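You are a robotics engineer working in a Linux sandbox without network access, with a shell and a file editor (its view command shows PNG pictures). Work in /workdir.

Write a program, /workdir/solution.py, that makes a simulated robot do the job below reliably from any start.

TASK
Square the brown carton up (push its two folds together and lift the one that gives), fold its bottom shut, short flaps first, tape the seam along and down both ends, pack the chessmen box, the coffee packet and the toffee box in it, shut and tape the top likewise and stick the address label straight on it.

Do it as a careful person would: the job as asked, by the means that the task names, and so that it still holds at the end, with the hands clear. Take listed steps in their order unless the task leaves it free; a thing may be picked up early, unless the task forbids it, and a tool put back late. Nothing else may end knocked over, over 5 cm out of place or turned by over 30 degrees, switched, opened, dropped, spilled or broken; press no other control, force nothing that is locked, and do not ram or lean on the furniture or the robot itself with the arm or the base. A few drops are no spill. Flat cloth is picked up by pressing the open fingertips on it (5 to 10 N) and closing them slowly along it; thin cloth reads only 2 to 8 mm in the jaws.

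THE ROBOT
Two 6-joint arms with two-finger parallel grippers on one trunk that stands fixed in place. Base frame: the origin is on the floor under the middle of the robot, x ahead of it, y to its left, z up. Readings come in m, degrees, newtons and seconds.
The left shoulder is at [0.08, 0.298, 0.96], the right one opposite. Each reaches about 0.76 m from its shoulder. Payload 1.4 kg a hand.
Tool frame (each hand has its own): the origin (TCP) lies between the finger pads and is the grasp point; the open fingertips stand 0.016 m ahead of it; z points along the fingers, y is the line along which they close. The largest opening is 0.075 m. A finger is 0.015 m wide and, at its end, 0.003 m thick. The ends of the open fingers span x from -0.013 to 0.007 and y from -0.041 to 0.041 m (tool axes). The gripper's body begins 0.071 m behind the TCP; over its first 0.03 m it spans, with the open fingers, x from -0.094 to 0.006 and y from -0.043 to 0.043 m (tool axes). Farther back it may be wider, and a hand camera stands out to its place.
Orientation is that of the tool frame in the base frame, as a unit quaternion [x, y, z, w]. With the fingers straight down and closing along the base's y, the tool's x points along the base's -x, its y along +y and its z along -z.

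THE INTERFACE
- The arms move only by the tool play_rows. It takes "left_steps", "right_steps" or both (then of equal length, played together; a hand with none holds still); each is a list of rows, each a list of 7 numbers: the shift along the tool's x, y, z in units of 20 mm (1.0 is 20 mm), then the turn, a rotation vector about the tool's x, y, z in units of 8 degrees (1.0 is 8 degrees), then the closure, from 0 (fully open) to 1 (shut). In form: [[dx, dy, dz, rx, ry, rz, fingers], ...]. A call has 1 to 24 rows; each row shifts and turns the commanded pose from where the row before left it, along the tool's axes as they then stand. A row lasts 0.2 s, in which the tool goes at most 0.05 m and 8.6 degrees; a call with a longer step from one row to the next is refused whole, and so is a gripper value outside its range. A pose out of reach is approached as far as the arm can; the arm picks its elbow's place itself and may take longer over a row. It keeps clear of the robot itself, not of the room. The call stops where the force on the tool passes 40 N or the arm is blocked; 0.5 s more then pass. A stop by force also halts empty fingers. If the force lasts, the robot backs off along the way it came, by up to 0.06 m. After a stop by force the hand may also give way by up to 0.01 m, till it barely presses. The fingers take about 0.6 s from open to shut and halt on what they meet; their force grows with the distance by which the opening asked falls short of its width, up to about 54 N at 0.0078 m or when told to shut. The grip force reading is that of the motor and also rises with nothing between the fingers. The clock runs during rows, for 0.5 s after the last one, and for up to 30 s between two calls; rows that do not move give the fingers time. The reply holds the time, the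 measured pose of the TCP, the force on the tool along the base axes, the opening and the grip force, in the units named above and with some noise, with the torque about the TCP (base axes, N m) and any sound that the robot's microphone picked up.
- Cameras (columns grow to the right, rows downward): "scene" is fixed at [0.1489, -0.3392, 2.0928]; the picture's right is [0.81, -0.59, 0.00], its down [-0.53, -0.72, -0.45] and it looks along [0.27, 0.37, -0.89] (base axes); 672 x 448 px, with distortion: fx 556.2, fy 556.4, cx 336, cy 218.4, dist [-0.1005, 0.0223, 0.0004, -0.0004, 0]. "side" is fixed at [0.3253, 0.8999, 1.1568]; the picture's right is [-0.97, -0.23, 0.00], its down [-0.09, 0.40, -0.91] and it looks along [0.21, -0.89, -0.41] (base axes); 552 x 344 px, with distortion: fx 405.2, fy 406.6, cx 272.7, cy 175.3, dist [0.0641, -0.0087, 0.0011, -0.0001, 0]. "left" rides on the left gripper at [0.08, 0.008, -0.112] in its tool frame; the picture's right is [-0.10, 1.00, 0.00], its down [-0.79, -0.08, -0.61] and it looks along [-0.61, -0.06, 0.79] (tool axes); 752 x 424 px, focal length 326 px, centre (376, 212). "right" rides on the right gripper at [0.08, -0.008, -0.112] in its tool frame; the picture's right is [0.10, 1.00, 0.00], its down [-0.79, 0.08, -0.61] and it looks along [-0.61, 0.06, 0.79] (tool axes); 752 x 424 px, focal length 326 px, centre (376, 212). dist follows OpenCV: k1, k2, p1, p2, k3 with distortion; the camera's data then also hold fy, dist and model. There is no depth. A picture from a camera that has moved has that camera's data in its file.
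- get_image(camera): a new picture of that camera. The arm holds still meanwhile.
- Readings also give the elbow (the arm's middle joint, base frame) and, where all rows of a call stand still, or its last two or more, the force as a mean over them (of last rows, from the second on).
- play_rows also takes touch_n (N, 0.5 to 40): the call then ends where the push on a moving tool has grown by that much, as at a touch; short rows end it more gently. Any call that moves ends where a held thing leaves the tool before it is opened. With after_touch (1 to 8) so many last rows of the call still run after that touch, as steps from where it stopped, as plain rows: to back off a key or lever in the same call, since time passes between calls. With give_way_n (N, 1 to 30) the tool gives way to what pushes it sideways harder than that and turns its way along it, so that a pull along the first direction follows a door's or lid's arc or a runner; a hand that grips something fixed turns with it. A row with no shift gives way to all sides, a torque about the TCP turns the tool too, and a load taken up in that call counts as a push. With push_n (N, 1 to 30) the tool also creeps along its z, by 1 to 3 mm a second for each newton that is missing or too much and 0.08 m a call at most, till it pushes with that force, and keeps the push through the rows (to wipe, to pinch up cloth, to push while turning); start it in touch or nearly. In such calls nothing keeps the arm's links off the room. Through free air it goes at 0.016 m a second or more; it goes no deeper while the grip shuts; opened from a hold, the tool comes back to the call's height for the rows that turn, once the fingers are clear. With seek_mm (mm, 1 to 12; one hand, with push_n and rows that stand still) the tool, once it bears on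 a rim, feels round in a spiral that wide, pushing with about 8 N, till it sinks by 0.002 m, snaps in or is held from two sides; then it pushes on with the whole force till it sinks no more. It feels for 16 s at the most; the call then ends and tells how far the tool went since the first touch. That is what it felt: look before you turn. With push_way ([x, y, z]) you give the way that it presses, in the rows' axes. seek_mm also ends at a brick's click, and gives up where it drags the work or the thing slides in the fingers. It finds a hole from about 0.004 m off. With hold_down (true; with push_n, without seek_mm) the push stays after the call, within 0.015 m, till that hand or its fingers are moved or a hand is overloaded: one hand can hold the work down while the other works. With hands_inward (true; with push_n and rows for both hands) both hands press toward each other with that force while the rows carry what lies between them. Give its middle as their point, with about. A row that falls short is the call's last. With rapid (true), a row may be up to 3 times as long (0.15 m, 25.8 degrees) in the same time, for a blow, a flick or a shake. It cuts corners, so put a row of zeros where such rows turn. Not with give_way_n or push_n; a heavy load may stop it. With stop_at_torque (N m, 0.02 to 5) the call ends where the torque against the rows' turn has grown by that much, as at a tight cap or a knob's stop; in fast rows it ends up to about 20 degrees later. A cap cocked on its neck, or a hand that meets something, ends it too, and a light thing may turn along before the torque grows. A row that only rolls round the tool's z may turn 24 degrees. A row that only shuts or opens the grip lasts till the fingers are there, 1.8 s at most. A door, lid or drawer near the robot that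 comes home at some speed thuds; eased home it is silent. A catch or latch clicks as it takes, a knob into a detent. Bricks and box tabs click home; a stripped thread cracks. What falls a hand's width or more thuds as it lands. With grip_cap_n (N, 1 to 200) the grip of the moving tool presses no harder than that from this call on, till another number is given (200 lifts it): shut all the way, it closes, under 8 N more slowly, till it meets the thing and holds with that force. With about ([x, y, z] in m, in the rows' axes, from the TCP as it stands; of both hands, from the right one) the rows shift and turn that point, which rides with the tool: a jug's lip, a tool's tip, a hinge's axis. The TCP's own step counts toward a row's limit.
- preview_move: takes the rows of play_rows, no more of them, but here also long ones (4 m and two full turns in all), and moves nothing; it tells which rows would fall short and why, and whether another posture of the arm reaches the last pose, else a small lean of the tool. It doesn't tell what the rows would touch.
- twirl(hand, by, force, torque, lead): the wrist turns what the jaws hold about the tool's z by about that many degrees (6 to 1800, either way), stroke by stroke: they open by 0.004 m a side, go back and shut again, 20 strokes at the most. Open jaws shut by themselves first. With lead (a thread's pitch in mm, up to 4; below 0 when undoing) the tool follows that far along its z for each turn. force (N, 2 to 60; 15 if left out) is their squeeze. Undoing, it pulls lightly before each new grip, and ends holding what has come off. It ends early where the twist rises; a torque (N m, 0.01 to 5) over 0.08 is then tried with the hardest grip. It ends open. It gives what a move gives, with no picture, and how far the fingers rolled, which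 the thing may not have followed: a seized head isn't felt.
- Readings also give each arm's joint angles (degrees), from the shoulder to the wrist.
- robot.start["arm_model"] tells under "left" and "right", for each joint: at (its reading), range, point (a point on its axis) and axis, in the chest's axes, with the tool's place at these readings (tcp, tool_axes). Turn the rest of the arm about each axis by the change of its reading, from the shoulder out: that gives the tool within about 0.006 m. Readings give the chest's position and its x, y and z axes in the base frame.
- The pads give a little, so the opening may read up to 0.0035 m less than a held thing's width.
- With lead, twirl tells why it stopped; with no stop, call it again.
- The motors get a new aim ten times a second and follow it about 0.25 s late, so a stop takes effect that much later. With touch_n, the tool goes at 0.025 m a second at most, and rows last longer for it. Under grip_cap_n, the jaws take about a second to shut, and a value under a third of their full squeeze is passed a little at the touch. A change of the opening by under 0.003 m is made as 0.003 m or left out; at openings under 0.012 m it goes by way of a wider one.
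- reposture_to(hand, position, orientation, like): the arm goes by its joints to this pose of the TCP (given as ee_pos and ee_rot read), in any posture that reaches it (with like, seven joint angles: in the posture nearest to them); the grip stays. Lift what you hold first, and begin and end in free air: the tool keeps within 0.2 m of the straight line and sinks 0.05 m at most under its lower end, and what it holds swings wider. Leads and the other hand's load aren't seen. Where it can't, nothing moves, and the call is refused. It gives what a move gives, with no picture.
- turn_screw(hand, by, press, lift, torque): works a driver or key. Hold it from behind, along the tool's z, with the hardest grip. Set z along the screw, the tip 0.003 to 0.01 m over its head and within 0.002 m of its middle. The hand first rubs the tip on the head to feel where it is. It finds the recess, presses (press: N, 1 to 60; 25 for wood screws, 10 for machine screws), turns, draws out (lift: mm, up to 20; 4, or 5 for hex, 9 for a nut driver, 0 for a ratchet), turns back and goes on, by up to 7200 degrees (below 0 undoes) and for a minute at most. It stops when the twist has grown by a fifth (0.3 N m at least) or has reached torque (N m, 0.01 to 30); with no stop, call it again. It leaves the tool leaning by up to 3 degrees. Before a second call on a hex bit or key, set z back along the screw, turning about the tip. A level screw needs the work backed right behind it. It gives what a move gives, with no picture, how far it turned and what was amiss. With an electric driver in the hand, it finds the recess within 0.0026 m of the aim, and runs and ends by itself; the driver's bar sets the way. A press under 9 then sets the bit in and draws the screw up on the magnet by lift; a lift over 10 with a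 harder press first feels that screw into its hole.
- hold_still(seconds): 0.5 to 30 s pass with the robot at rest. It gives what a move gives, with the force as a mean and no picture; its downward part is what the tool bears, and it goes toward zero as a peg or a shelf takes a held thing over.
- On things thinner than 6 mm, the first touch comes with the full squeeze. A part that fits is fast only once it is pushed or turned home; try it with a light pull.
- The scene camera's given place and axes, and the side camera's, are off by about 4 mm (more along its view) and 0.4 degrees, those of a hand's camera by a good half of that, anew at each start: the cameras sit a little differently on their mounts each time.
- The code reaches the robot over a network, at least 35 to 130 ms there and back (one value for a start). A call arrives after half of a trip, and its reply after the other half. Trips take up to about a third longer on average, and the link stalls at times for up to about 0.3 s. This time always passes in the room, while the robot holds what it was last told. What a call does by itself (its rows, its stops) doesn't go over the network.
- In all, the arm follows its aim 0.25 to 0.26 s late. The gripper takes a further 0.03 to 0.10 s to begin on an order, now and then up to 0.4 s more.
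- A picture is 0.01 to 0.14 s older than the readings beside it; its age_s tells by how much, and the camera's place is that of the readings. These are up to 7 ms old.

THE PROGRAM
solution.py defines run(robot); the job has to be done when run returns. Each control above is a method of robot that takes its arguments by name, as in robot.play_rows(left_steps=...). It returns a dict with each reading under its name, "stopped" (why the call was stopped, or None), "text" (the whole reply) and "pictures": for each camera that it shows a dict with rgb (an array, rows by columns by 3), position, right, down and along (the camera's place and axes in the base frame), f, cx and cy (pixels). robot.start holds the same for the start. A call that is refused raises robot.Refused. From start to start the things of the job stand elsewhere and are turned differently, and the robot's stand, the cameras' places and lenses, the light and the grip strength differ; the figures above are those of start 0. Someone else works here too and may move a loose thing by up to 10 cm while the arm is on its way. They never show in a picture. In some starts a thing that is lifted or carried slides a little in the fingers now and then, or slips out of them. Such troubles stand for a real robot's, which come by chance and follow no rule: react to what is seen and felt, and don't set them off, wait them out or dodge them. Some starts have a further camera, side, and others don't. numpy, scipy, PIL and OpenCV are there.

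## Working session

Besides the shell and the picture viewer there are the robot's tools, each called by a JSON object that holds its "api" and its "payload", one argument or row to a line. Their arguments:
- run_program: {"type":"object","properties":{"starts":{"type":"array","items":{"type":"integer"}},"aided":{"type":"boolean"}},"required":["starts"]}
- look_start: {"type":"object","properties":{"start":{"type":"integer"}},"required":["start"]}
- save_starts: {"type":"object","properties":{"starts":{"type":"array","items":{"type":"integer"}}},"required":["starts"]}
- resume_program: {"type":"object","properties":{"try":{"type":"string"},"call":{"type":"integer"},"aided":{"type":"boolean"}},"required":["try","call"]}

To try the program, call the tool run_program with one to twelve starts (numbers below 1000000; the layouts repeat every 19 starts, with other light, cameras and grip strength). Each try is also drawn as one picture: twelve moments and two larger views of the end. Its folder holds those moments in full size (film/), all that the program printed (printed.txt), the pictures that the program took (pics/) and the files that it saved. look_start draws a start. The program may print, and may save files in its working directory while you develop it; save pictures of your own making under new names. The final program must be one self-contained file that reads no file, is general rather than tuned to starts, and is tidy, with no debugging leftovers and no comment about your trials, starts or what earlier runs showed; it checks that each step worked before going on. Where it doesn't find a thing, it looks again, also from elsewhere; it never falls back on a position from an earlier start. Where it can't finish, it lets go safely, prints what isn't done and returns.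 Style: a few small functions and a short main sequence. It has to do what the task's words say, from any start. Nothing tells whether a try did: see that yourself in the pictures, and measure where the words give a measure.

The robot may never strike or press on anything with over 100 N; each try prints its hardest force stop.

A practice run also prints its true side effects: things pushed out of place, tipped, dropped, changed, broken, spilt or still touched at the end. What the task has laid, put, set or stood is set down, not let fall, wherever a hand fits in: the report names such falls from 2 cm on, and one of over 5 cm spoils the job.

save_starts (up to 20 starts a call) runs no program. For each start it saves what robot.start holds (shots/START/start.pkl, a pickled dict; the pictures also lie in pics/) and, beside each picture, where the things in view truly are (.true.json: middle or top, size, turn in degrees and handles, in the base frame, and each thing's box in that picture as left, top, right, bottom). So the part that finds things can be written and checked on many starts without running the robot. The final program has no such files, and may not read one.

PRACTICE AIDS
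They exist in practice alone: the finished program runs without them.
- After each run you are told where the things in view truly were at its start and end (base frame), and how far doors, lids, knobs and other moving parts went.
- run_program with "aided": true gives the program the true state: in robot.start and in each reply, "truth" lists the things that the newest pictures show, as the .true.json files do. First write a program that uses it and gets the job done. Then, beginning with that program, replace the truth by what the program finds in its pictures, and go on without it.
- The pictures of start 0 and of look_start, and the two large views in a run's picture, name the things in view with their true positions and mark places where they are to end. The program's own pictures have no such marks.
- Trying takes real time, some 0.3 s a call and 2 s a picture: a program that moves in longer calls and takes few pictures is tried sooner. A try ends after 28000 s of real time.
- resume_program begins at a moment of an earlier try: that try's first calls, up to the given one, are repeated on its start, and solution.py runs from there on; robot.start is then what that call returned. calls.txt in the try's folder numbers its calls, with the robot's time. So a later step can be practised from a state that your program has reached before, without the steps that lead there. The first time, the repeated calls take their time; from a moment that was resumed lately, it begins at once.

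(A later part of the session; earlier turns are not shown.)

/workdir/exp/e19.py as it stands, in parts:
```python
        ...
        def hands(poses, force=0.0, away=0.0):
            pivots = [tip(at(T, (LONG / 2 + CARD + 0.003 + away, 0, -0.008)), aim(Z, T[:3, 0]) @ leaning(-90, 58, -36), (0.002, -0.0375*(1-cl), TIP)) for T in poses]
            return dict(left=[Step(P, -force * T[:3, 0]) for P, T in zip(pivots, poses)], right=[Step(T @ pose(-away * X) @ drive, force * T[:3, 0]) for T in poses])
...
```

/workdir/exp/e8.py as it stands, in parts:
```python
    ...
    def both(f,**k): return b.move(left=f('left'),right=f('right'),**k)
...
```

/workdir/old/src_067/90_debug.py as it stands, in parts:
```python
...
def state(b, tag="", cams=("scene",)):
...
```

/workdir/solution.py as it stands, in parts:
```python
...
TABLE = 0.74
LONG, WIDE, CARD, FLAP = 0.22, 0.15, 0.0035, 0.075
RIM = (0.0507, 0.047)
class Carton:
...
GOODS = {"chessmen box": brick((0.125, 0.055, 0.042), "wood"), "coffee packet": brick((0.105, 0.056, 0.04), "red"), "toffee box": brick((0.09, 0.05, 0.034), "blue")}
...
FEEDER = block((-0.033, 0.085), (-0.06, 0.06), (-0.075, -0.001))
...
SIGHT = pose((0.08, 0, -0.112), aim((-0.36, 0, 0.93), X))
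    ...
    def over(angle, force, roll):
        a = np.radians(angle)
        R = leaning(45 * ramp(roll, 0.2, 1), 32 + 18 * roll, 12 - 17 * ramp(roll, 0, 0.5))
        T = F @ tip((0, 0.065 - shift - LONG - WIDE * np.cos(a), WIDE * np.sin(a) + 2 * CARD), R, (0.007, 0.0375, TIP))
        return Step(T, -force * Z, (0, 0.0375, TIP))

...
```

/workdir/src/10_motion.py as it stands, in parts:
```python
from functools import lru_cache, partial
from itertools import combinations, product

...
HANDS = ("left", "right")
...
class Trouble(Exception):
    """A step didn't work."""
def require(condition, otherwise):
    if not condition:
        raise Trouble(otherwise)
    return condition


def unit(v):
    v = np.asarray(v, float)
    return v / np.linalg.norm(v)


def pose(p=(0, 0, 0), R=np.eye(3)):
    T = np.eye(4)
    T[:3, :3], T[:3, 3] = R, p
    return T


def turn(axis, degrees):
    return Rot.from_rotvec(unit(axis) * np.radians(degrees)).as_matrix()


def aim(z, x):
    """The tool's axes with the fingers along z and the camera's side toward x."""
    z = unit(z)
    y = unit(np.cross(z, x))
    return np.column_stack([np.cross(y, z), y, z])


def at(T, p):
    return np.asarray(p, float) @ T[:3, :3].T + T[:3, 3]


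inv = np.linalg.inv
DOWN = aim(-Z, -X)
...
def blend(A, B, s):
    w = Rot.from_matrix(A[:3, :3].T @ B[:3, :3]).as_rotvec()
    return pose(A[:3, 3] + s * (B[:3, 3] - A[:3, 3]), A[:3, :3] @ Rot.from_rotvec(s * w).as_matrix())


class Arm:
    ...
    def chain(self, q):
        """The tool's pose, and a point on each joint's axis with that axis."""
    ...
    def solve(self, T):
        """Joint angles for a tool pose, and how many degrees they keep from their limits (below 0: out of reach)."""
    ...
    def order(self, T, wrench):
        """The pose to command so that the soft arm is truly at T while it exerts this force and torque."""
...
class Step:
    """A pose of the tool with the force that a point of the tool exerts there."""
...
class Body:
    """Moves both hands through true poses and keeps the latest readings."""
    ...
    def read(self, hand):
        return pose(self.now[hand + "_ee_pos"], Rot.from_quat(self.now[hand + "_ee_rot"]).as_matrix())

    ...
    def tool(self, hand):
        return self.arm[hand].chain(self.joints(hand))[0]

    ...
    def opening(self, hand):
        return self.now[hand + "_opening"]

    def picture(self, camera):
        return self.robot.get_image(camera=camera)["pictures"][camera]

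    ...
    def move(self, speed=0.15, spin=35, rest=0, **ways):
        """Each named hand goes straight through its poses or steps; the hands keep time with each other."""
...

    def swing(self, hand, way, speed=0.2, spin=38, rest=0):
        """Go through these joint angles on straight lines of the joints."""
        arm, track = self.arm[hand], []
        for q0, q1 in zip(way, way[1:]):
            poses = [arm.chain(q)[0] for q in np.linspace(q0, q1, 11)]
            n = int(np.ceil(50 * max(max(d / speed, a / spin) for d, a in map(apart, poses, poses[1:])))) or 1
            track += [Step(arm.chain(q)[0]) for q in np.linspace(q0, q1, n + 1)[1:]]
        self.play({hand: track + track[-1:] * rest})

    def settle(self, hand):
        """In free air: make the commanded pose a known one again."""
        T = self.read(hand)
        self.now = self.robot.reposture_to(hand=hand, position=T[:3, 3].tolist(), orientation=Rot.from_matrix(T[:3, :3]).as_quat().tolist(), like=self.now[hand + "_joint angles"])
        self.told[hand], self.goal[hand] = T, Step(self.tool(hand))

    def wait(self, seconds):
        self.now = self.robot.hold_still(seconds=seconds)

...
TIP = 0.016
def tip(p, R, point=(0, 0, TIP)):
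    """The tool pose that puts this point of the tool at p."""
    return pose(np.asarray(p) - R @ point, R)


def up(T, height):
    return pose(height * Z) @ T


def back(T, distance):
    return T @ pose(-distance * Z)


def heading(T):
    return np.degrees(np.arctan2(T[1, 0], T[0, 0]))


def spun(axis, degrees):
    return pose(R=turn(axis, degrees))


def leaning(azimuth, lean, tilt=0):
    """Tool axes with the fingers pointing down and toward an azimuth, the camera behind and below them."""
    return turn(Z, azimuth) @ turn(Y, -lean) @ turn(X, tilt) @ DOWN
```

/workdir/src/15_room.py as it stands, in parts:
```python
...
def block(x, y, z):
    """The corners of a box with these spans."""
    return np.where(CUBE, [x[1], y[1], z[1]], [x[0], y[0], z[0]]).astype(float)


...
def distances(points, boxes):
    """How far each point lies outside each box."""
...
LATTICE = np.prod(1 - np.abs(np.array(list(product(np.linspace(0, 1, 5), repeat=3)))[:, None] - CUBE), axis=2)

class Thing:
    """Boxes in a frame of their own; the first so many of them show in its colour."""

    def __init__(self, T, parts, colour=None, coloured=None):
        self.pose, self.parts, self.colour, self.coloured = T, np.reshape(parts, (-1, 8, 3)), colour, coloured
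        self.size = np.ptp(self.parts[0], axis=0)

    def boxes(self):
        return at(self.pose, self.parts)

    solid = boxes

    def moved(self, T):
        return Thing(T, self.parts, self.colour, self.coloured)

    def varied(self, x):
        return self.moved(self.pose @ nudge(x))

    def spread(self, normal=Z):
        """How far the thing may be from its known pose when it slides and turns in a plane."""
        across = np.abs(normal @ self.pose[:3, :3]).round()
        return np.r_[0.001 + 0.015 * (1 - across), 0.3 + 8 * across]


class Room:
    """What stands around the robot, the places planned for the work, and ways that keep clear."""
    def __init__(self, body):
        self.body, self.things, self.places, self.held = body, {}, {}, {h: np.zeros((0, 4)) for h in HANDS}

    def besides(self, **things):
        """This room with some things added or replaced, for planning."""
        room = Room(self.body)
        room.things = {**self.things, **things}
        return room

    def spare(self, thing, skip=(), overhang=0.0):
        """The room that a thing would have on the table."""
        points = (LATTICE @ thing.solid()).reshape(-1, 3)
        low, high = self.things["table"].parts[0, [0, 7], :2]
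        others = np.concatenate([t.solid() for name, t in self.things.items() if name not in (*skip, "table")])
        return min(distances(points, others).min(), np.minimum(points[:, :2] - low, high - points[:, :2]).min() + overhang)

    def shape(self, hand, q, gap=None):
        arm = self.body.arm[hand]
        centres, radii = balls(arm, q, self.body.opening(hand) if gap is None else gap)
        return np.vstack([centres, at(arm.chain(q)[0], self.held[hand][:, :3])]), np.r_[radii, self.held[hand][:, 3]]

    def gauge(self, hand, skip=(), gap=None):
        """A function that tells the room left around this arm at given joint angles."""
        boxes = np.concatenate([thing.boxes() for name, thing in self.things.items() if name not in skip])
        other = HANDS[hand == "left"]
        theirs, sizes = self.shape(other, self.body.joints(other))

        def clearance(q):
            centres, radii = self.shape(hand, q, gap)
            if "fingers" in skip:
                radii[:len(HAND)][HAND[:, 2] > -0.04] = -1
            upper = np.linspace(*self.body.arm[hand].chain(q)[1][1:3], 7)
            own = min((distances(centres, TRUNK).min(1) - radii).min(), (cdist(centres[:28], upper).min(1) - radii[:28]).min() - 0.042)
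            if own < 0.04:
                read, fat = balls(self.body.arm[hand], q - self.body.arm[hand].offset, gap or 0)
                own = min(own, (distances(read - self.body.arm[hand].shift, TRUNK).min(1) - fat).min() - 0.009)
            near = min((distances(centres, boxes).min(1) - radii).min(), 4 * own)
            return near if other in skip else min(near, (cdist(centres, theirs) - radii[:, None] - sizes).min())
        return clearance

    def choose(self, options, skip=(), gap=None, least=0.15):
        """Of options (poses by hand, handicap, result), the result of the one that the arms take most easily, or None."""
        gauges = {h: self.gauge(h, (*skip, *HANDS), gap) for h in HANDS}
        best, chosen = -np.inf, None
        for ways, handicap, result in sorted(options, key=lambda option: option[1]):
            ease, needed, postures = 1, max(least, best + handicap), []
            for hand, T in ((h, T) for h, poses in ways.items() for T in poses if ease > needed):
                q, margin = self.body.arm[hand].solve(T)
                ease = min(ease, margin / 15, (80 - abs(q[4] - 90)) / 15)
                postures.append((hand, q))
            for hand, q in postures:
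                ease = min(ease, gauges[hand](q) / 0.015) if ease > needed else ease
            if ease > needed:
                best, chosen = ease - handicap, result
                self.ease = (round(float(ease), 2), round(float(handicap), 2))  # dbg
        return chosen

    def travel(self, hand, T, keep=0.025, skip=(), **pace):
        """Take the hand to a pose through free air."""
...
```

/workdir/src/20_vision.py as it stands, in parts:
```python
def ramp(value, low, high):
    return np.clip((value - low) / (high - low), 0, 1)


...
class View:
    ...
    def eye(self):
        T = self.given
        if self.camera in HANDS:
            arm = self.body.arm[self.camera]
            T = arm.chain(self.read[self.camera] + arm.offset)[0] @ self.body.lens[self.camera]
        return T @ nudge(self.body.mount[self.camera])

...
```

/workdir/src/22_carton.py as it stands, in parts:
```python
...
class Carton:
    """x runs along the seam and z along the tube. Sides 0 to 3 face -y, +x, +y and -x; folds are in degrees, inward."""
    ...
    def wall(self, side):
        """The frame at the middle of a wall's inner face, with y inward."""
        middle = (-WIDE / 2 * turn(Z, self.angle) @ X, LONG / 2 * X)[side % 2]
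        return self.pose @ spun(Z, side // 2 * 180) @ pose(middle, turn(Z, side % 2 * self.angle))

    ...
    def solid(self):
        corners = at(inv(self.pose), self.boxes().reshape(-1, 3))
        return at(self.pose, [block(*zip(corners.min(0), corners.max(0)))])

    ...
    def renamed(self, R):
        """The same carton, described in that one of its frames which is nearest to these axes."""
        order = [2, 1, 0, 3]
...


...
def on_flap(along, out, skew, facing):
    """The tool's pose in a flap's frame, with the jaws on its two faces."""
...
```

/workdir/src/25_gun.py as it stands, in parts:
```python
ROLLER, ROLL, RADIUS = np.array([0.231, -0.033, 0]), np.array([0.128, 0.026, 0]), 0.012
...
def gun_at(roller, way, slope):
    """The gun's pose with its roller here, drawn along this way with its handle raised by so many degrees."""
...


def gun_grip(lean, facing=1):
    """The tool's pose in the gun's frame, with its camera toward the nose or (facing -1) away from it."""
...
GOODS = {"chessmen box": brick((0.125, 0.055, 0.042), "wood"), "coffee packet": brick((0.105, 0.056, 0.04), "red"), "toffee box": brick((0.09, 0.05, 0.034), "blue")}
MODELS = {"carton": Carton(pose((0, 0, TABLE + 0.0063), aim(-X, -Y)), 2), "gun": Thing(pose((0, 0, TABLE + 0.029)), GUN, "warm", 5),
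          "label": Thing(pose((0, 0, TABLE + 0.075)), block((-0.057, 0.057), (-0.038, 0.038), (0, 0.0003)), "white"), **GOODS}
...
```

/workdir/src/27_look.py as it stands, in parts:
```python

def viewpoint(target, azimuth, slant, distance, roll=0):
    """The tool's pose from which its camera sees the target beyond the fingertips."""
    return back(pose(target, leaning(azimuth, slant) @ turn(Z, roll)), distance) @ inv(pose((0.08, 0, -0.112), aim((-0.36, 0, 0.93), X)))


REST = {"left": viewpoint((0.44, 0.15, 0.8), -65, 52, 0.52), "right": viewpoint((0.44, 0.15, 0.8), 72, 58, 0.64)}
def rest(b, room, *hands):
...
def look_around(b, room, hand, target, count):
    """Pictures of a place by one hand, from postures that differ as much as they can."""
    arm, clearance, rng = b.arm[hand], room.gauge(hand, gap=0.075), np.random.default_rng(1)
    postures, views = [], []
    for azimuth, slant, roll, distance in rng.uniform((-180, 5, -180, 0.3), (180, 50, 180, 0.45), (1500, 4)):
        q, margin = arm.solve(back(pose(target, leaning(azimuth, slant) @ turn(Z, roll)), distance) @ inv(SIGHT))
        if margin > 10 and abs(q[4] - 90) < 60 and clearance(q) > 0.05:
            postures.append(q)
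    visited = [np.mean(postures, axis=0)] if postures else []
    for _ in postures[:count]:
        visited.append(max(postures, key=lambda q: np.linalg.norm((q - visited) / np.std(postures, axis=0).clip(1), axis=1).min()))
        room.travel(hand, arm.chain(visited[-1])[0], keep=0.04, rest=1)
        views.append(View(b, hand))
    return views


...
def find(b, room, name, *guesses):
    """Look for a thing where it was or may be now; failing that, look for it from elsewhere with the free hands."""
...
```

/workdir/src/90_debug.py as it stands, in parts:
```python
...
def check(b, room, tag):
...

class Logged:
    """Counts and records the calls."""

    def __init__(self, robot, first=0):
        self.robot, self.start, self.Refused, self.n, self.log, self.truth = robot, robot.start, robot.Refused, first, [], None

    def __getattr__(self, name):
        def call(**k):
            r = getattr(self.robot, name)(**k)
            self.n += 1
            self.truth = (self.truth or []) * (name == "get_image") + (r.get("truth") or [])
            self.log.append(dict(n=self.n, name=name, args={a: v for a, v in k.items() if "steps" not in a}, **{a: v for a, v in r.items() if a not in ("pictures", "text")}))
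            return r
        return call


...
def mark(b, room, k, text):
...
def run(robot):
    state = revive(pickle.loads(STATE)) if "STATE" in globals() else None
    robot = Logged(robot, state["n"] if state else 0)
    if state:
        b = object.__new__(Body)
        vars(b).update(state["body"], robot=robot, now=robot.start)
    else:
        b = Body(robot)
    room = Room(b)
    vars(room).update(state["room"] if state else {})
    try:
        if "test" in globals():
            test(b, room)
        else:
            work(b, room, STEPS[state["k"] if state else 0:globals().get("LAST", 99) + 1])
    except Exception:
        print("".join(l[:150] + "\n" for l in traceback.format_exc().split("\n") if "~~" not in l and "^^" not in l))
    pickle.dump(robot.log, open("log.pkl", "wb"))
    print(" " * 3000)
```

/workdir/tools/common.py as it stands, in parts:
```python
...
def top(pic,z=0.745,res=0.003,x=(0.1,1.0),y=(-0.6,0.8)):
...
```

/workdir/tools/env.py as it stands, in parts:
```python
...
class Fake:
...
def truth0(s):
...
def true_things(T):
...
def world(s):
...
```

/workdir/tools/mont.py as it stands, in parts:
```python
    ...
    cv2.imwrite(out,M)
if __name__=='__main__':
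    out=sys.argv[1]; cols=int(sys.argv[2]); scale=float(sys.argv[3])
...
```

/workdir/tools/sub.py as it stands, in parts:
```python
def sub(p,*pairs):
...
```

```bash
cd /workdir && cat tools/env.py tools/mk.sh tools/last.sh tools/pics.sh tools/sub.py; echo; cat tools/f1.py
```

```text
import sys,glob; sys.path.insert(0,'/workdir/tools')
from common import *
from mont import mont
for f in sorted(glob.glob('/workdir/src/*.py')): exec(compile(open(f).read(),f,'exec'))
class Fake:
    Refused=ValueError
    def __init__(s,n): s.start=pickle.load(open(f'/workdir/shots/{n}/start.pkl','rb'))
def truth0(s):
    T={}
    for c in ['scene','left','right','side']:
        for t in json.load(open(f'/workdir/shots/{s}/pics/000_{c}.true.json'))['things']: T[t['name']]=t
    return T
def line(im,pic,P,col=(0,255,0),closed=True,s=1):
    P=np.array(P); 
    if closed: P=np.vstack([P,P[:1]])
    for a,c in zip(P,P[1:]):
        uv=project(pic,np.linspace(a,c,12))
        for u,v in zip(uv,uv[1:]):
            if abs(u).max()<3000 and abs(v).max()<3000: cv2.line(im,tuple((((u+.5)*s-.5)*16).astype(int)),tuple((((v+.5)*s-.5)*16).astype(int)),col,1,cv2.LINE_AA,4)
def rect(t,z=None):
    T=pose(t['centre'],turn(Z,t['yaw'])); a,c,h=np.array(t['size'])/2
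    return at(T,[[a,c,h],[-a,c,h],[-a,-c,h],[a,-c,h]])
def draw(view,boxes,col=(0,255,0),im=None,local=False):
    if im is None: im=np.clip(view.rgb[:,:,::-1]*(0.6+0.4*view.free[...,None]),0,255).astype(np.uint8).copy()
    B=boxes if local else view.local(boxes)
    w,n=outline(view,B,2)
    for u in view.pixels(w@B.reshape(-1,3)):
        if 0<=u[0]<im.shape[1]-1 and 0<=u[1]<im.shape[0]-1: im[int(round(u[1])),int(round(u[0]))]=col
    return im
def rd(r,h): return pose(r[h+'_ee_pos'],Rot.from_quat(r[h+'_ee_rot']).as_matrix())
def jq(r,h): return np.array(r[h+'_joint angles'])[[0,1,3,4,5,6]]
def vec(T): return np.r_[T[:3,3]*1000,np.degrees(Rot.from_matrix(T[:3,:3]).as_rotvec())]
def flat0(s):
    T=truth0(s)
    return true_carton(T)[0]
def runpics(run,cam=None):
    """Views of a run's own pictures, hand cameras corrected by begin()'s offsets."""
    d=sorted(glob.glob(f'/workdir/runs/{run}*'))[0]; b=begin(Fake(16)); out=[]
    files=[f for f in sorted(glob.glob(d+'/pics/*.png'),key=lambda f:int(os.path.basename(f).split('_')[0])) if '/000_' not in f]
    L=pickle.load(open(d+'/log.pkl','rb')); files=files[-sum(r['name']=='get_image' for r in L):]
    for r in L:
        if 'left_ee_pos' in r: b.now=r
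        if r['name']=='get_image':
            f=files.pop(0); p=loadpic(f); c=r['args']['camera']
            if c in HANDS:
                T=b.tool(c)@inv(b.read(c))@View(p).given; p.update(position=T[:3,3],right=T[:3,0],down=T[:3,1],along=T[:3,2])
            p.update(file=f,cam=c,now=b.now,truth={t['name']:t for t in r.get('truth') or []})
            if cam in(None,c): out.append(p)
    return out
def startviews(s):
    b=Body(Fake(s)); b.picture=lambda c:b.now['pictures'][c]
    return b,[View(b,c) for c in b.mount]
def draw(view,boxes,col=(0,255,0),im=None):
    if im is None: im=np.clip(170*view.rgb[:,:,::-1]*(1-0.5*view.hidden[...,None]*[1,1,0]),0,255).astype(np.uint8).copy()
    B=view.local(boxes); w,n=outline(view,B,2)
    for u in view.pixels(w@B.reshape(-1,3)):
        if 0<=u[0]<im.shape[1]-1 and 0<=u[1]<im.shape[0]-1: cv2.circle(im,(int(round(u[0])),int(round(u[1]))),1,col,-1)
    return im
def sheet(ims,cols,w=500,f='/workdir/v/a.png'):
    ims=[cv2.resize(i,(w,int(w*i.shape[0]/i.shape[1])),interpolation=cv2.INTER_AREA) for i in ims]; h=max(i.shape[0] for i in ims)
    S=np.zeros((h*-(-len(ims)//cols),w*cols,3),np.uint8)
    for k,i in enumerate(ims): S[k//cols*h:k//cols*h+i.shape[0],k%cols*w:k%cols*w+w]=i
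    cv2.imwrite(f,S)
def true_things(T):
    out={}
    for n,m in MODELS.items():
        t=T.get(dict(gun='red tape gun',label='address label').get(n,n))
        if n=='carton': P,a,f=true_carton(T); out[n]=Carton(P,a,*f)
        elif t: out[n]=m.moved(pose(t['centre'],turn(Z,t['yaw']+90*(n=='label')))@pose((-0.093,-0.017,0) if n=='gun' else (0,0,0)))
    return out
def err(a,t):
    D=a.pose[:3,:3]@t.pose[:3,:3].T; return np.r_[(a.pose-t.pose)[:3,3]*1000,(np.degrees(np.arctan2(D[1,0],D[0,0]))+90)%180-90]
def runviews(d,b=None):
    """Views of a whole run's pictures."""
    d='/workdir/runs/'+d; s=int(d.split('start')[1]); b=b or Body(Fake(s%19)); out=[]; T=truth0(s%19)
    files=sorted(glob.glob(d+'/pics/*.png'),key=lambda f:int(os.path.basename(f).split('_')[0]))
    L=pickle.load(open(d+'/log.pkl','rb')); files=files[-sum(r['name']=='get_image' for r in L):]
    for r in L:
        if 'left_ee_pos' in r: b.now=r
        if r['name']=='get_image':
            f=files.pop(0); b.picture=lambda c:loadpic(f); out.append(View(b,r['args']['camera'])); out[-1].file=f
            T.update({t['name']:t for t in r.get('truth') or []})
    return b,out,T
def survey68(s):
    C=pickle.load(open('/workdir/v/cal68.pkl','rb'))[s]; b=Body(Fake(s))
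    for h in HANDS: b.arm[h].offset,b.arm[h].shift=C[0][h]
    b.mount=C[1]; b,V,T=runviews(f'068_start{s}',b); return b,V,T,Carton(C[2],2)
def world(s):
    b=Body(Fake(s)); C=pickle.load(open('/workdir/v/cal68.pkl','rb'))[s]; room=Room(b)
    for h in HANDS: b.arm[h].offset,b.arm[h].shift=C[0][h]
    W=pickle.load(open('/workdir/v/worlds.pkl','rb'))[s]
    room.things={n:Carton(P,2) if n=='carton' else MODELS[n].moved(P) if n in MODELS else Thing(P,p) for n,(P,p) in W.items()}
    room.things['chessmen box']=true_things(truth0(s))['chessmen box']
    room.things['feeder']=Thing(room.things['label'].pose,FEEDER)
    return b,room
#!/bin/bash
cd /workdir; cat src/*.py "$@" > solution.py; python3 -m py_compile solution.py
#!/bin/bash
cd /workdir; d=$(ls -d runs/* | tail -1); n=${d%%_*}; for r in ${n}_*; do echo "== $r"; grep -v '^ *$' $r/printed.txt | cut -c1-${1:-190}; done
#!/bin/bash
# pics.sh N cols scale [grep] : montage of last N pictures of last run
cd /workdir; d=$(ls -d runs/* | tail -1); python3 tools/mont.py v/a.png $2 $3 $CROP $(ls -v $d/pics/*.png | grep -v /000_ | grep -E "${4:-.}" | tail -$1)
def sub(p,*pairs):
    p='/workdir/'+p; s=open(p).read()
    for a,b in zip(pairs[::2],pairs[1::2]):
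        assert a in s,(p,a); s=s.replace(a,b)
    open(p,'w').write(s)

exec(open('/workdir/tools/p1.py').read())
def trace(fn,c):
    out=[]; room.things['carton']=c
    def play(tr,**o):
        for h,t in tr.items():
            for s in t:
                if not any(o[0]==h and apart(o[1],s.T)[0]<0.012 and apart(o[1],s.T)[1]<6 for o in out[-30:]): out.append((h,s.T,0.075*(1-b.closure[h])))
            b.goal[h]=t[-1]
    b.play=play; room.travel=lambda h,T,**k:play({h:[Step(T)]})
    import io,contextlib
    with contextlib.redirect_stdout(io.StringIO()): fn()
    return out
W0=pose((0.4,0.13,0)); TR={}
P=lambda z:pose((0.4,0.13,z),turn(Z,48))
TR['square']=trace(lambda:square(b,room),MODELS['carton'].moved(W0@MODELS['carton'].pose))
for k,z in (('legs',0.8657),('low',0.793)):
    b.goal['right']=Step(Carton(P(z)).flap(0,0)@HOLD); b.closure['right']=1
    TR['fold '+k]=trace(lambda:(fold_short(b,room),fold_long(b,room)),Carton(P(z))); b.closure['left']=0.7
    TR['tape '+k]=trace(lambda:tape(b,room,gun_grip(10)),Carton(P(z)))
TR['lay']=trace(lambda:lay(b,room,pose((0.44,0.11,TABLE),turn(Z,103))),Carton(P(0.8657),90,[0]*4,[90]*4))
lying=room.things['carton'].renamed(aim(-X,-Y))
TR['stand2']=trace(lambda:stand(b,room,P(0.7945)),lying)
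TR['stand']=trace(lambda:stand(b,room,P(0.8657)),Carton(pose((0.4,0.1,TABLE+0.0785),aim(-X,-Y))))
pickle.dump(TR,open('/workdir/v/traces.pkl','wb'))
for k,tr in TR.items():
    print(k,len(tr))
    for y in (0.08,0.14,0.2,0.26):
        print('  y',y,*['%3d/%3d'%tuple(min([b.arm[h].solve(pose((x,y,0))@inv(W0)@T)[1] for hh,T,g in tr if hh==h]+[99]) for h in HANDS) for x in (0.34,0.37,0.4,0.43,0.46,0.49,0.52)])
    A=[(balls(b.arm[h],b.arm[h].solve(T)[0],g)) for h,T,g in tr]; C=np.vstack([a[0] for a in A])-W0[:3,3]; r=np.concatenate([a[1] for a in A])
    for zz in (0.795,0.825):
        m=C[:,2]-r<zz
        if m.any(): print('  below',zz,(C[m,:2]-r[m,None]).min(0).round(3),(C[m,:2]+r[m,None]).max(0).round(3),end='')
    print('  leaflet',(C[:,0]+r*1.13-(C[:,2]-TABLE)*0.53).max().round(3),'slab',(distances(C+W0[:3,3],TRUNK).min(1)-r).min().round(3))
for s in (0,1,2,3,4,5,7,8,11,13,14,16):
    _,rm=world(s); t=rm.things; F=t['feeder'].boxes()[0]; print(s,'edge',t['table'].parts[0,0,0].round(2),t['table'].parts[0,7,1].round(2),'leaf',t['leaflet'].pose[0,3].round(2),'feeder',F[:,0].min().round(2),F[:,0].max().round(2),F[:,1].max().round(2),'carton',t['carton'].pose[:2,3].round(2),'gun',t['gun'].pose[:2,3].round(2),vec(t['gun'].pose)[5].round())
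```

View /workdir/v/layouts.png

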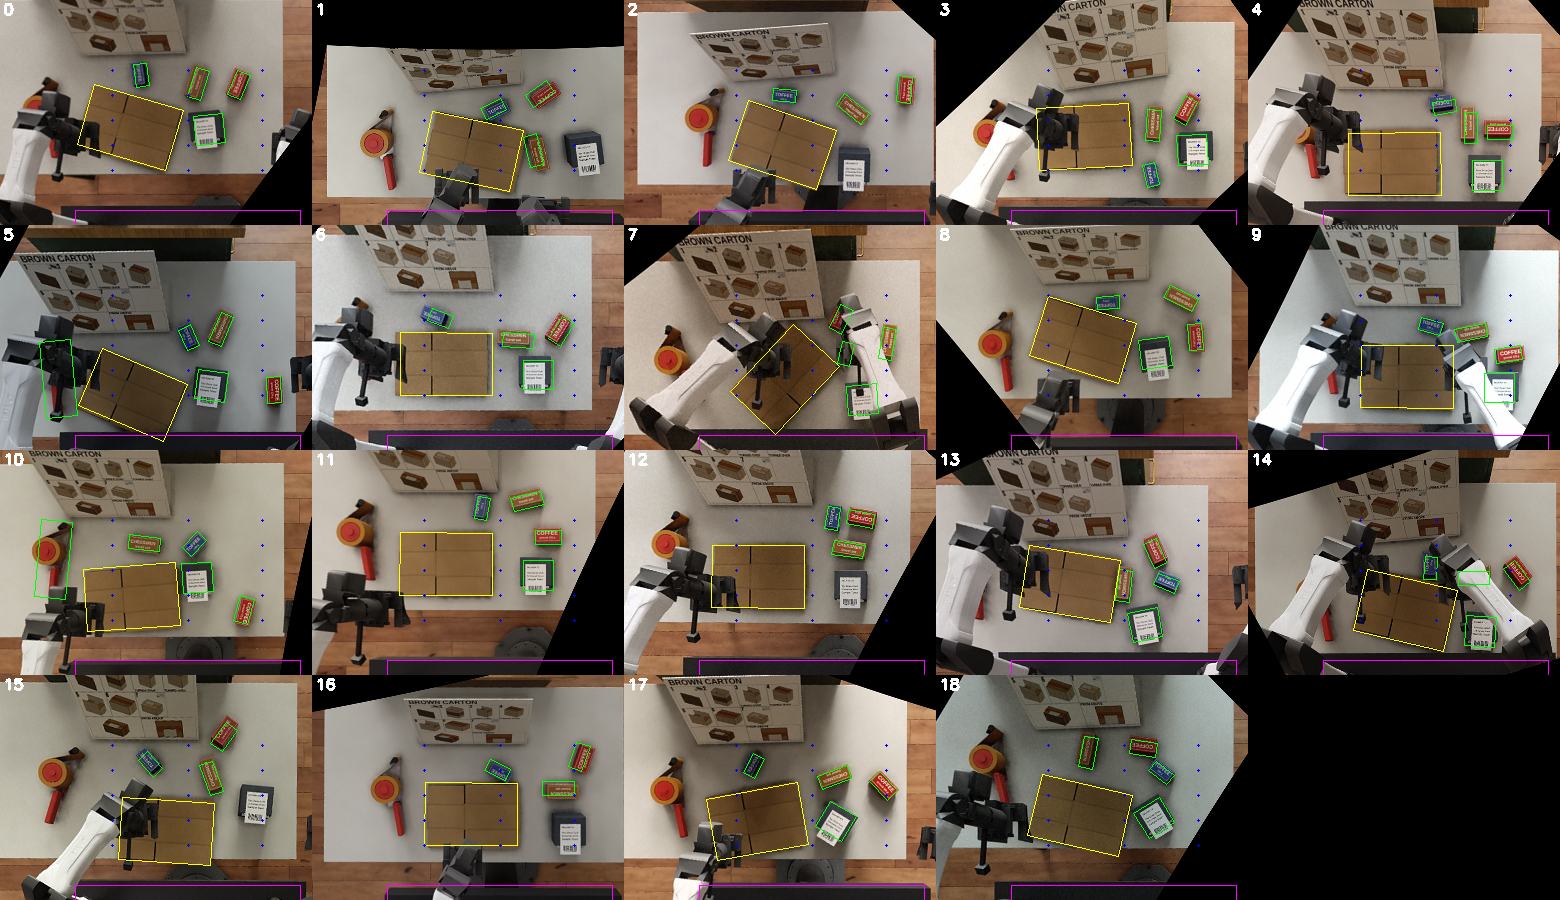

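```bash
cd /workdir && cat > src/80_main.py <<'E'


def run(robot):
    pass
E
cat > tools/g1.py <<'E'
exec(open('/workdir/tools/env.py').read())
for s in range(19):
    b=Body(Fake(s)); room=Room(b); room.things=true_things(truth0(s)); room.things['table']=Thing(np.eye(4),block((0.1,1),(-.7,.9),(.5,TABLE)))
    if 'label' in room.things: room.things['feeder']=Thing(room.things['label'].pose,FEEDER)
    out=[]
    for n in GOODS:
        if n not in room.things: out.append(n[:4]+' ?'); continue
        g=room.things[n]; res=None
        for tilts in ((0,),(10,-10),(20,-20),(30,-30)):
            opts=[({h:[up(g.pose@A,z) for z in(0,0.04)]},abs(lean)/400+0.3*end,(h[0],lean,t,end)) for h,az,lean,end,t in product(HANDS,(0,180),range(-10,61,10),(0,1),tilts)
              for A in [spun(Z,az)@pose((-end*(g.size[0]/2-0.025),0,g.size[2]/2-0.006-0.00015*max(lean,0)),turn(X,t)@leaning(0,lean))]]
            res=room.choose(opts,skip=(n,),gap=0.075,least=0.2)
            if res: break
        d=[g.pose[:2,3]-(0.08,y) for y in(.298,-.298)]; k=int(np.argmin(np.linalg.norm(d,axis=1))); phi=(heading(g.pose)-np.degrees(np.arctan2(d[k][1],d[k][0]))+90)%180-90
        out.append(f"{n[:4]} {g.pose[:2,3].round(2)} {'lr'[k]}{np.linalg.norm(d[k]):.2f}/{phi:.0f} {res and ' '.join(map(str,res))}".ljust(52))
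    print(f'{s:2}',*out)
E
python3 tools/g1.py
```

```text
 0 ches [ 0.65 -0.04] r0.62/-42 r 50 0 1                coff [ 0.64 -0.2 ] r0.57/-32 r 30 10 0               toff [0.68 0.19] l0.61/19 l 40 0 0                  
 1 ches [ 0.38 -0.14] r0.34/-16 r 0 0 0                 coff [ 0.61 -0.16] r0.54/-70 r 50 0 0                toff [0.55 0.03] l0.54/-34 l 30 0 0                 
 2 ches [ 0.55 -0.16] r0.49/36 r 10 0 0                 coff [ 0.62 -0.37] r0.55/2 r 30 0 0                  toff [0.6  0.11] l0.55/-76 l 0 -10 0                
 3 ches [ 0.48 -0.12] r0.44/-28 r 0 0 0                 coff [ 0.54 -0.25] r0.46/-35 r 10 0 0                toff [ 0.28 -0.11] r0.28/-31 l 0 0 0                
 4 ches [ 0.47 -0.14] r0.42/-22 r 0 0 0                 coff [ 0.45 -0.26] r0.37/83 r 0 0 0                  toff [ 0.55 -0.04] r0.54/69 l 40 0 0                
 5 ches [ 0.56 -0.13] r0.51/-42 r 20 0 0                coff [ 0.32 -0.34] r0.25/14 r 0 0 0                  toff [ 0.53 -0.  ] r0.54/-9 r 20 0 0                
 6 ches [ 0.52 -0.07] r0.49/60 r 20 0 0                 coff [ 0.56 -0.25] r0.48/-38 r 10 0 0                toff [0.61 0.24] l0.53/75 l 0 10 0                  
 7 ches [ 0.51 -0.3 ] r0.43/-8 r 0 0 0                  coff [ 0.6  -0.12] r0.56/-45 r 30 0 0                toff [ 0.47 -0.14] r0.42/-37 r 0 0 0                
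 8 ches [ 0.69 -0.23] r0.61/56 r 50 -10 0               coff [ 0.54 -0.29] r0.46/3 r 10 0 0                  toff [0.67 0.06] l0.64/-64 None                     
 9 ches [ 0.55 -0.14] r0.50/84 r -10 0 0                coff [ 0.46 -0.29] r0.38/-83 r 0 0 0                 toff [0.57 0.02] l0.57/-77 None                     
10 ches [0.61 0.17] l0.54/-84 l 20 10 0                 coff [ 0.34 -0.22] r0.27/-31 r 0 0 0                 toff [ 0.61 -0.03] r0.59/-71 l 40 0 0               
11 ches [ 0.78 -0.11] r0.72/89 None                     coff [ 0.63 -0.2 ] r0.56/80 r 0 -20 0                toff [0.75 0.07] l0.71/10 None                      
12 ches [ 0.58 -0.15] r0.53/64 r 30 0 0                 coff [ 0.71 -0.19] r0.63/70 None                     toff [ 0.71 -0.08] r0.66/-28 r 50 0 1               
13 ches [ 0.44 -0.  ] r0.46/-47 r 0 0 0                 coff [ 0.57 -0.12] r0.52/5 r 20 0 0                  toff [ 0.45 -0.17] r0.39/48 r 0 0 0                 
14 ches [ 0.47 -0.15] r0.42/71 r 0 0 0                  coff [ 0.48 -0.32] r0.40/42 r 0 0 0                  toff [0.51 0.02] l0.51/30 l 20 0 0                  
15 ches [ 0.57 -0.09] r0.53/-4 r 20 0 0                 coff [ 0.73 -0.14] r0.67/-49 None                    toff [0.62 0.15] l0.56/57 l 40 0 0                  
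16 ches [ 0.53 -0.23] r0.45/82 r 0 0 0                  coff [ 0.66 -0.32] r0.58/-17 r 30 0 0                toff [0.6  0.01] l0.60/-87 r 40 0 0                 
17 ches [ 0.57 -0.09] r0.53/87 l 40 0 1                 coff [ 0.54 -0.29] r0.46/42 r 0 0 0                  toff [0.62 0.23] l0.54/-21 l 30 0 0                 
18 ches [0.67 0.14] l0.61/4 l 40 0 0                    coff [ 0.69 -0.08] r0.65/63 None                     toff [ 0.59 -0.15] r0.53/36 r 20 0 0                
```

```bash
cd /workdir && git init -q 2>/dev/null; rm src/30_drag.py && cat > src/30_hand.py <<'E'


def grid(xs, ys, yaws):
    """Poses on the floor's plan; x and y are in centimetres."""
    turns = [turn(Z, yaw) for yaw in yaws]
    return [pose((x / 100, y / 100, 0), R) for x, y, R in product(xs, ys, turns)]


def effort(A, B):
    """A handicap for going from one pose to another."""
    return 3 * np.linalg.norm((A - B)[:2, 3]) + 0.25 * np.linalg.norm((A - B)[:3, :3])


def set_on(thing, T, lift=0.0):
    """The thing in this pose, but at the height where it rests on the table."""
    return thing.moved(up(T, TABLE + lift - thing.moved(T).boxes()[..., 2].min()))


def footprint(T, *spans):
    """A place on the table, as rectangles around a pose."""
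    return Thing(up(T, TABLE - T[2, 3]), [block(x, y, (0, 0.15)) for x, y in spans])


def confirm(b, room, name):
    """Make sure, with the hand close by, that a thing is still where it was."""
    before = room.things[name]
    require(locate(room, name, look(b), [before]), f"the {name} is out of sight")
    require(effort(before.pose, room.things[name].pose) < 0.1, f"the {name} has moved")
    return room.things[name]


def clamp(b, hand, width, force=200):
    b.grip(hand, 1, 6, grip_cap_n=force)
    require(0.85 * width - 0.002 < b.opening(hand) < width + 0.006, f"the {hand} hand has no proper grip")


def let_go(b, room, hand, gap):
    room.held.pop(hand, None)
    b.load[hand] = (0, Z)
    b.grip(hand, max(0, 1 - gap / 0.075), 3)


def pick(b, room, hand, name, grip):
    """Take the gun or a good from above and lift it a little."""
    weight, force = (2, 16) if name in GOODS else (3, 200)
    b.closure[hand] = 0 if name in GOODS else 0.3
    room.travel(hand, up(room.things[name].pose @ grip, 0.055), keep=0.02, rest=1)
    thing = confirm(b, room, name)
    b.move(**{hand: [up(thing.pose @ grip, 0.05), thing.pose @ grip]}, speed=0.07)
    clamp(b, hand, thing.size[1], force)
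    check(b, room, "gripped")
    room.held[hand], b.load[hand] = (name, grip), (weight, at(inv(grip), thing.parts.mean((0, 1))))
    b.move(**{hand: up(thing.pose @ grip, 0.025)}, speed=0.08)


def put(b, room, hand, T):
    name, grip = room.held[hand]
    thing = set_on(room.things[name], T)
    room.travel(hand, up(thing.pose @ grip, 0.025), keep=0.015, speed=0.15)
    b.move(**{hand: thing.pose @ grip}, speed=0.05)
    check(b, room, "put")
    room.things[name] = thing
    let_go(b, room, hand, thing.size[1] + 0.03)
    b.move(**{hand: up(thing.pose @ grip, 0.055)}, speed=0.1)


def from_above(grip, *poses):
    return [up(T @ grip, z) for T in poses for z in (0.055, 0)]


def pressers(hand, points):
    """Options for pressing on these points with the edge of the shut fingers."""
    side = 1 if hand == "left" else -1
    for azimuth, tilt, facing in product(range(-30, 121, 15), (25, 40, 52, 62), (1, -1)):
        R = turn(Z, -side * azimuth) @ turn(Y, -tilt) @ turn(Z, 90 * facing) @ DOWN
        way = [tip(p, R, (0, -0.003 * facing, TIP)) for p in points]
        yield {hand: way + [back(way[0], 0.03), back(way[-1], 0.03)]}, tilt / 150 + abs(azimuth - 75) / 300, way


def drag(b, room, name, goal, spots, force):
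    """Slide a thing toward the goal by fingertips on these spots of it, pressed down with this force."""
    thing, ways = room.things[name], {}
    poses = [blend(thing.pose, goal, s) for s in np.linspace(0, 1, 5)]
    for hand, spot in spots.items():
        ways[hand] = require(room.choose(pressers(hand, [at(T, spot) for T in poses]), ("fingers", name), gap=0), f"the {name} is out of reach")
        b.closure[hand] = 1
        room.travel(hand, back(ways[hand][0], 0.03), keep=0.02, rest=1)
    confirm(b, room, name)
    room.things[name] = thing.moved(goal)
    b.move(**{h: [w[0], Step(w[0], -force * Z)] + [Step(B, force * (0.5 * unit((B - A)[:3, 3] + 1e-4 * Z) - Z)) for A, B in zip(w, w[1:])]
              for h, w in ways.items()}, speed=0.06)
    check(b, room, "dragged")
    b.move(**{h: [w[-1], back(w[-1], 0.03)] for h, w in ways.items()}, speed=0.08, rest=1)
    find(b, room, name, *(thing.moved(T) for T in poses[::-1]))
    rest(b, room, *spots)
E
cat > src/35_square.py <<'E'


def left_fold(flat):
    """The frame on the table at the middle of the lying carton's left fold, with y to the left."""
    return flat.wall(0) @ pose((-LONG / 2, -CARD, 0), aim(Y, -Z))


def at_folds(flat, angle, shift=0.0, force=0.0, away=0.0, height=0.0):
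    """The left and the right fingertip on the folds when the carton has opened to this angle."""
    F, a, y = left_fold(flat), np.radians(angle), -shift * ramp(angle, flat.angle + 18, 100)
    across = np.array([0, LONG + WIDE * np.cos(a), -WIDE * np.sin(a)])
    left = tip((0, y + 0.002 + away, 0.01 * ramp(angle, 8, 30) + height), turn(X, -30) @ DOWN, (0, -0.003, TIP))
    right = tip((0, y - away, height - 0.003) - across, turn(X, 30) @ DOWN, (0, -0.0375, TIP))
    push = force * F[:3, :3] @ unit(across)
    return Step(F @ left, -push - 3 * Z * (force > 0 and angle < 6)), Step(F @ right, push, (0, -0.0375, TIP))


def on_top(tube, angle, force=0.0, roll=1.0):
    """The right fingertip on the lying tube's upper wall, which it shears to this angle."""
    a, R = np.radians(angle), leaning(45 * ramp(roll, 0.2, 1), 32 + 18 * roll, 12 - 17 * ramp(roll, 0, 0.5))
    T = tip((0, 0.065 - LONG - WIDE * np.cos(a), WIDE * np.sin(a) + 2 * CARD), R, (0.007, 0.0375, TIP))
    return Step(left_fold(tube) @ T, -force * Z, (0, 0.0375, TIP))


def squared(flat, shift):
    return Carton(left_fold(flat) @ pose((0, -shift - LONG / 2, WIDE / 2 + CARD), LYING))


def squaring_place(room, skip=()):
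    """Where the flat carton should lie, how far it goes to the right while it opens, and the space that all this takes."""
    flat, options = room.things["carton"], []
    goals = [flat.pose] + [T @ pose(flat.pose[2, 3] * Z, LYING) for T in grid(range(36, 51, 2), range(2, 35, 2), range(-10, 31, 8))]
    for shift in (0.03, 0.08, 0.12, 0.16, 0.2):
        tube = squared(flat, shift)
        left, right = zip(at_folds(flat, flat.angle, away=0.012), at_folds(flat, 100, shift))
        ways = dict(left=[s.T for s in left], right=[s.T for s in (*right, on_top(tube, 100, roll=0), on_top(tube, 135))] + scoop(tube))
        for T in goals:
            D = T @ inv(flat.pose)
            options.append(({h: D @ w for h, w in ways.items()}, 0.3 * effort(T, flat.pose) + 0.45 * (T is not flat.pose) + 1.5 * abs(shift - 0.08), (T, shift)))

    def space(T, shift):
        fingers = at(T, [block((-0.24, 0.24), (0, 0.02), (-0.03, 0.03))])
        return Thing(np.eye(4), [flat.moved(blend(flat.pose, T, s)).solid() for s in (0.25, 0.5, 0.75, 1)] + [squared(flat.moved(T), shift).solid(), fingers])

    least = min(0.005, room.spare(flat, ("carton", *skip), 0.07) - 0.004)
    T, shift = require(room.choose(options, ("carton", "fingers", *skip), 0.075, lambda option: room.spare(space(*option), ("carton", *skip), 0.07) > least),
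                       "there is no room to square the carton")
    return T, shift, space(T, shift)


def open_up(b, room, shift):
    """Push the flat carton's folds together and lift the right one, which gives."""
    b.closure.update(left=1, right=0)
    flat = room.things["carton"]
    for hand, step in zip(HANDS, at_folds(flat, flat.angle, away=0.012, height=0.025)):
        room.travel(hand, step.T, rest=1)
    flat = confirm(b, room, "carton")
    b.pair([at_folds(flat, flat.angle, 0, *how) for how in ((0, 0.012, 0.02), (0, 0.012, 0.001), (0, 0, 0.001), (8, 0, 0))], speed=0.04)
    check(b, room, "pushed")
    room.things["carton"] = squared(flat, shift)
    for stage in (((6, 8), (7, 17)), ((12, 12), (16, 9), (20, 8), (30, 6), (40, 4), (50, 4)), [(a, 4) for a in range(60, 101, 10)]):
        b.pair([at_folds(flat, max(angle, flat.angle), shift, force if angle > flat.angle else 4) for angle, force in stage], speed=0.07)
        check(b, room, stage[-1])


def overbend(b, room):
    """Shear the open tube well past square and hold it there, so that it springs back to square."""
    tube, left = room.things["carton"], b.goal["left"].T
    b.move(left=pose(-0.002 * tube.pose[:3, 0]) @ left, right=on_top(tube, 100, roll=0), speed=0.06)
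    b.move(right=on_top(tube, 102, 8, 0))
    check(b, room, "on top")
    b.move(left=back(left, 0.035))
    room.things["carton"] = tube.varied(np.r_[-0.053, [0] * 5, 45, [0] * 8])
    rest(b, room, "left")
    b.move(right=[on_top(tube, a, 8, (a - 102) / 33) for a in range(105, 136, 5)], speed=0.08)
    check(b, room, "over")
    b.wait(20)
    room.things["carton"] = tube
    b.move(right=[on_top(tube, a, 3) for a in range(135, 89, -5)] + [up(on_top(tube, 90).T, 0.04)], speed=0.08)


def square(b, room):
    for _ in range(4):
        T, shift, _ = squaring_place(room)
        if T is room.things["carton"].pose:
            open_up(b, room, shift)
            overbend(b, room)
            rest(b, room, "right")
            return require(abs(find(b, room, "carton").angle - 90) < 12, "the carton doesn't stay square")
        drag(b, room, "carton", T, dict(left=(-0.13, 0.006, 0), right=(0.13, 0.006, 0)), 5)
    raise Trouble("the flat carton doesn't slide into place")
E
cat > src/40_handle.py <<'E'


HOLD = on_flap(-0.03, 0.055, -52, -1)
TILT = 24


def low_way(carton, goal, lift):
    """Poses of the carton on a way to the goal that just clears the table."""
    return [set_on(carton, blend(carton.pose, goal, s), lift).pose for s in np.linspace(0, 1, 9)]


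def hold(b, room):
    """The right hand takes the standing carton by its right long flap."""
    b.closure["right"] = 0.4
    room.travel("right", back(room.things["carton"].flap(0) @ HOLD, 0.06), keep=0.02, rest=1)
    grip = confirm(b, room, "carton").flap(0) @ HOLD
    b.move(right=[back(grip, 0.05), grip], speed=0.08)
    clamp(b, "right", CARD)
    check(b, room, "held")


def release(b, room):
    let_go(b, room, "right", 0.035)
    b.move(right=back(b.goal["right"].T, 0.06), rest=1)
    return find(b, room, "carton")


def bring(b, room, place):
    """Slide the standing carton to a place by its flap."""
    for _ in range(3):
        goal = set_on(room.things["carton"], room.places[place].pose)
        if effort(goal.pose, room.things["carton"].pose) > 0.065:
            hold(b, room)
            room.things["carton"] = goal
            b.move(right=pose(0.007 * unit((goal.flap(0) @ HOLD - b.goal["right"].T)[:3, 3] * (1, 1, 0))) @ goal.flap(0) @ HOLD, speed=0.08)
            release(b, room)


def scoop(lying):
    """The right hand's poses before and on the upper flap of the lying carton."""
    T = lying.flap(2, 0) @ pose(0.065 * Z) @ spun(X, TILT) @ pose(-0.065 * Z) @ HOLD
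    return [back(T, 0.06), T]


def stand(b, room):
    """Lift the lying carton by its upper flap and stand it on its far end."""
    b.closure["right"] = 0.35
    room.travel("right", scoop(room.things["carton"])[0], keep=0.015, rest=1)
    carton = confirm(b, room, "carton")
    edge = carton.flap(0, under=True) @ pose((0, -CARD, FLAP * (carton.under[0] < 45)))
    tipped = [edge @ spun(X, t) @ inv(edge) @ carton.pose for t in np.linspace(0, TILT, 4)]
    grip, goal = inv(carton.pose) @ carton.flap(2, 0) @ HOLD, set_on(carton, room.places["work"].pose @ spun(Z, 180))
    b.move(right=scoop(carton), speed=0.06)
    b.grip("right", 0.8, 2)
    b.move(right=[tip(at(T @ grip, TIP * Z), b.goal["right"].T[:3, :3]) for T in tipped], speed=0.08)
    clamp(b, "right", CARD)
    room.things["carton"] = goal.renamed(room.places["work"].pose[:3, :3])
    b.move(right=[T @ grip for T in low_way(carton.moved(tipped[-1]), goal.pose, 0.02)], speed=0.1, spin=25)
    b.move(right=goal.pose @ grip, speed=0.04)
    check(b, room, "stood")
    release(b, room)


def at_ends(T, force=0.0, away=0.0):
    """The left and the right fingertip on the end walls of a carton in this pose."""
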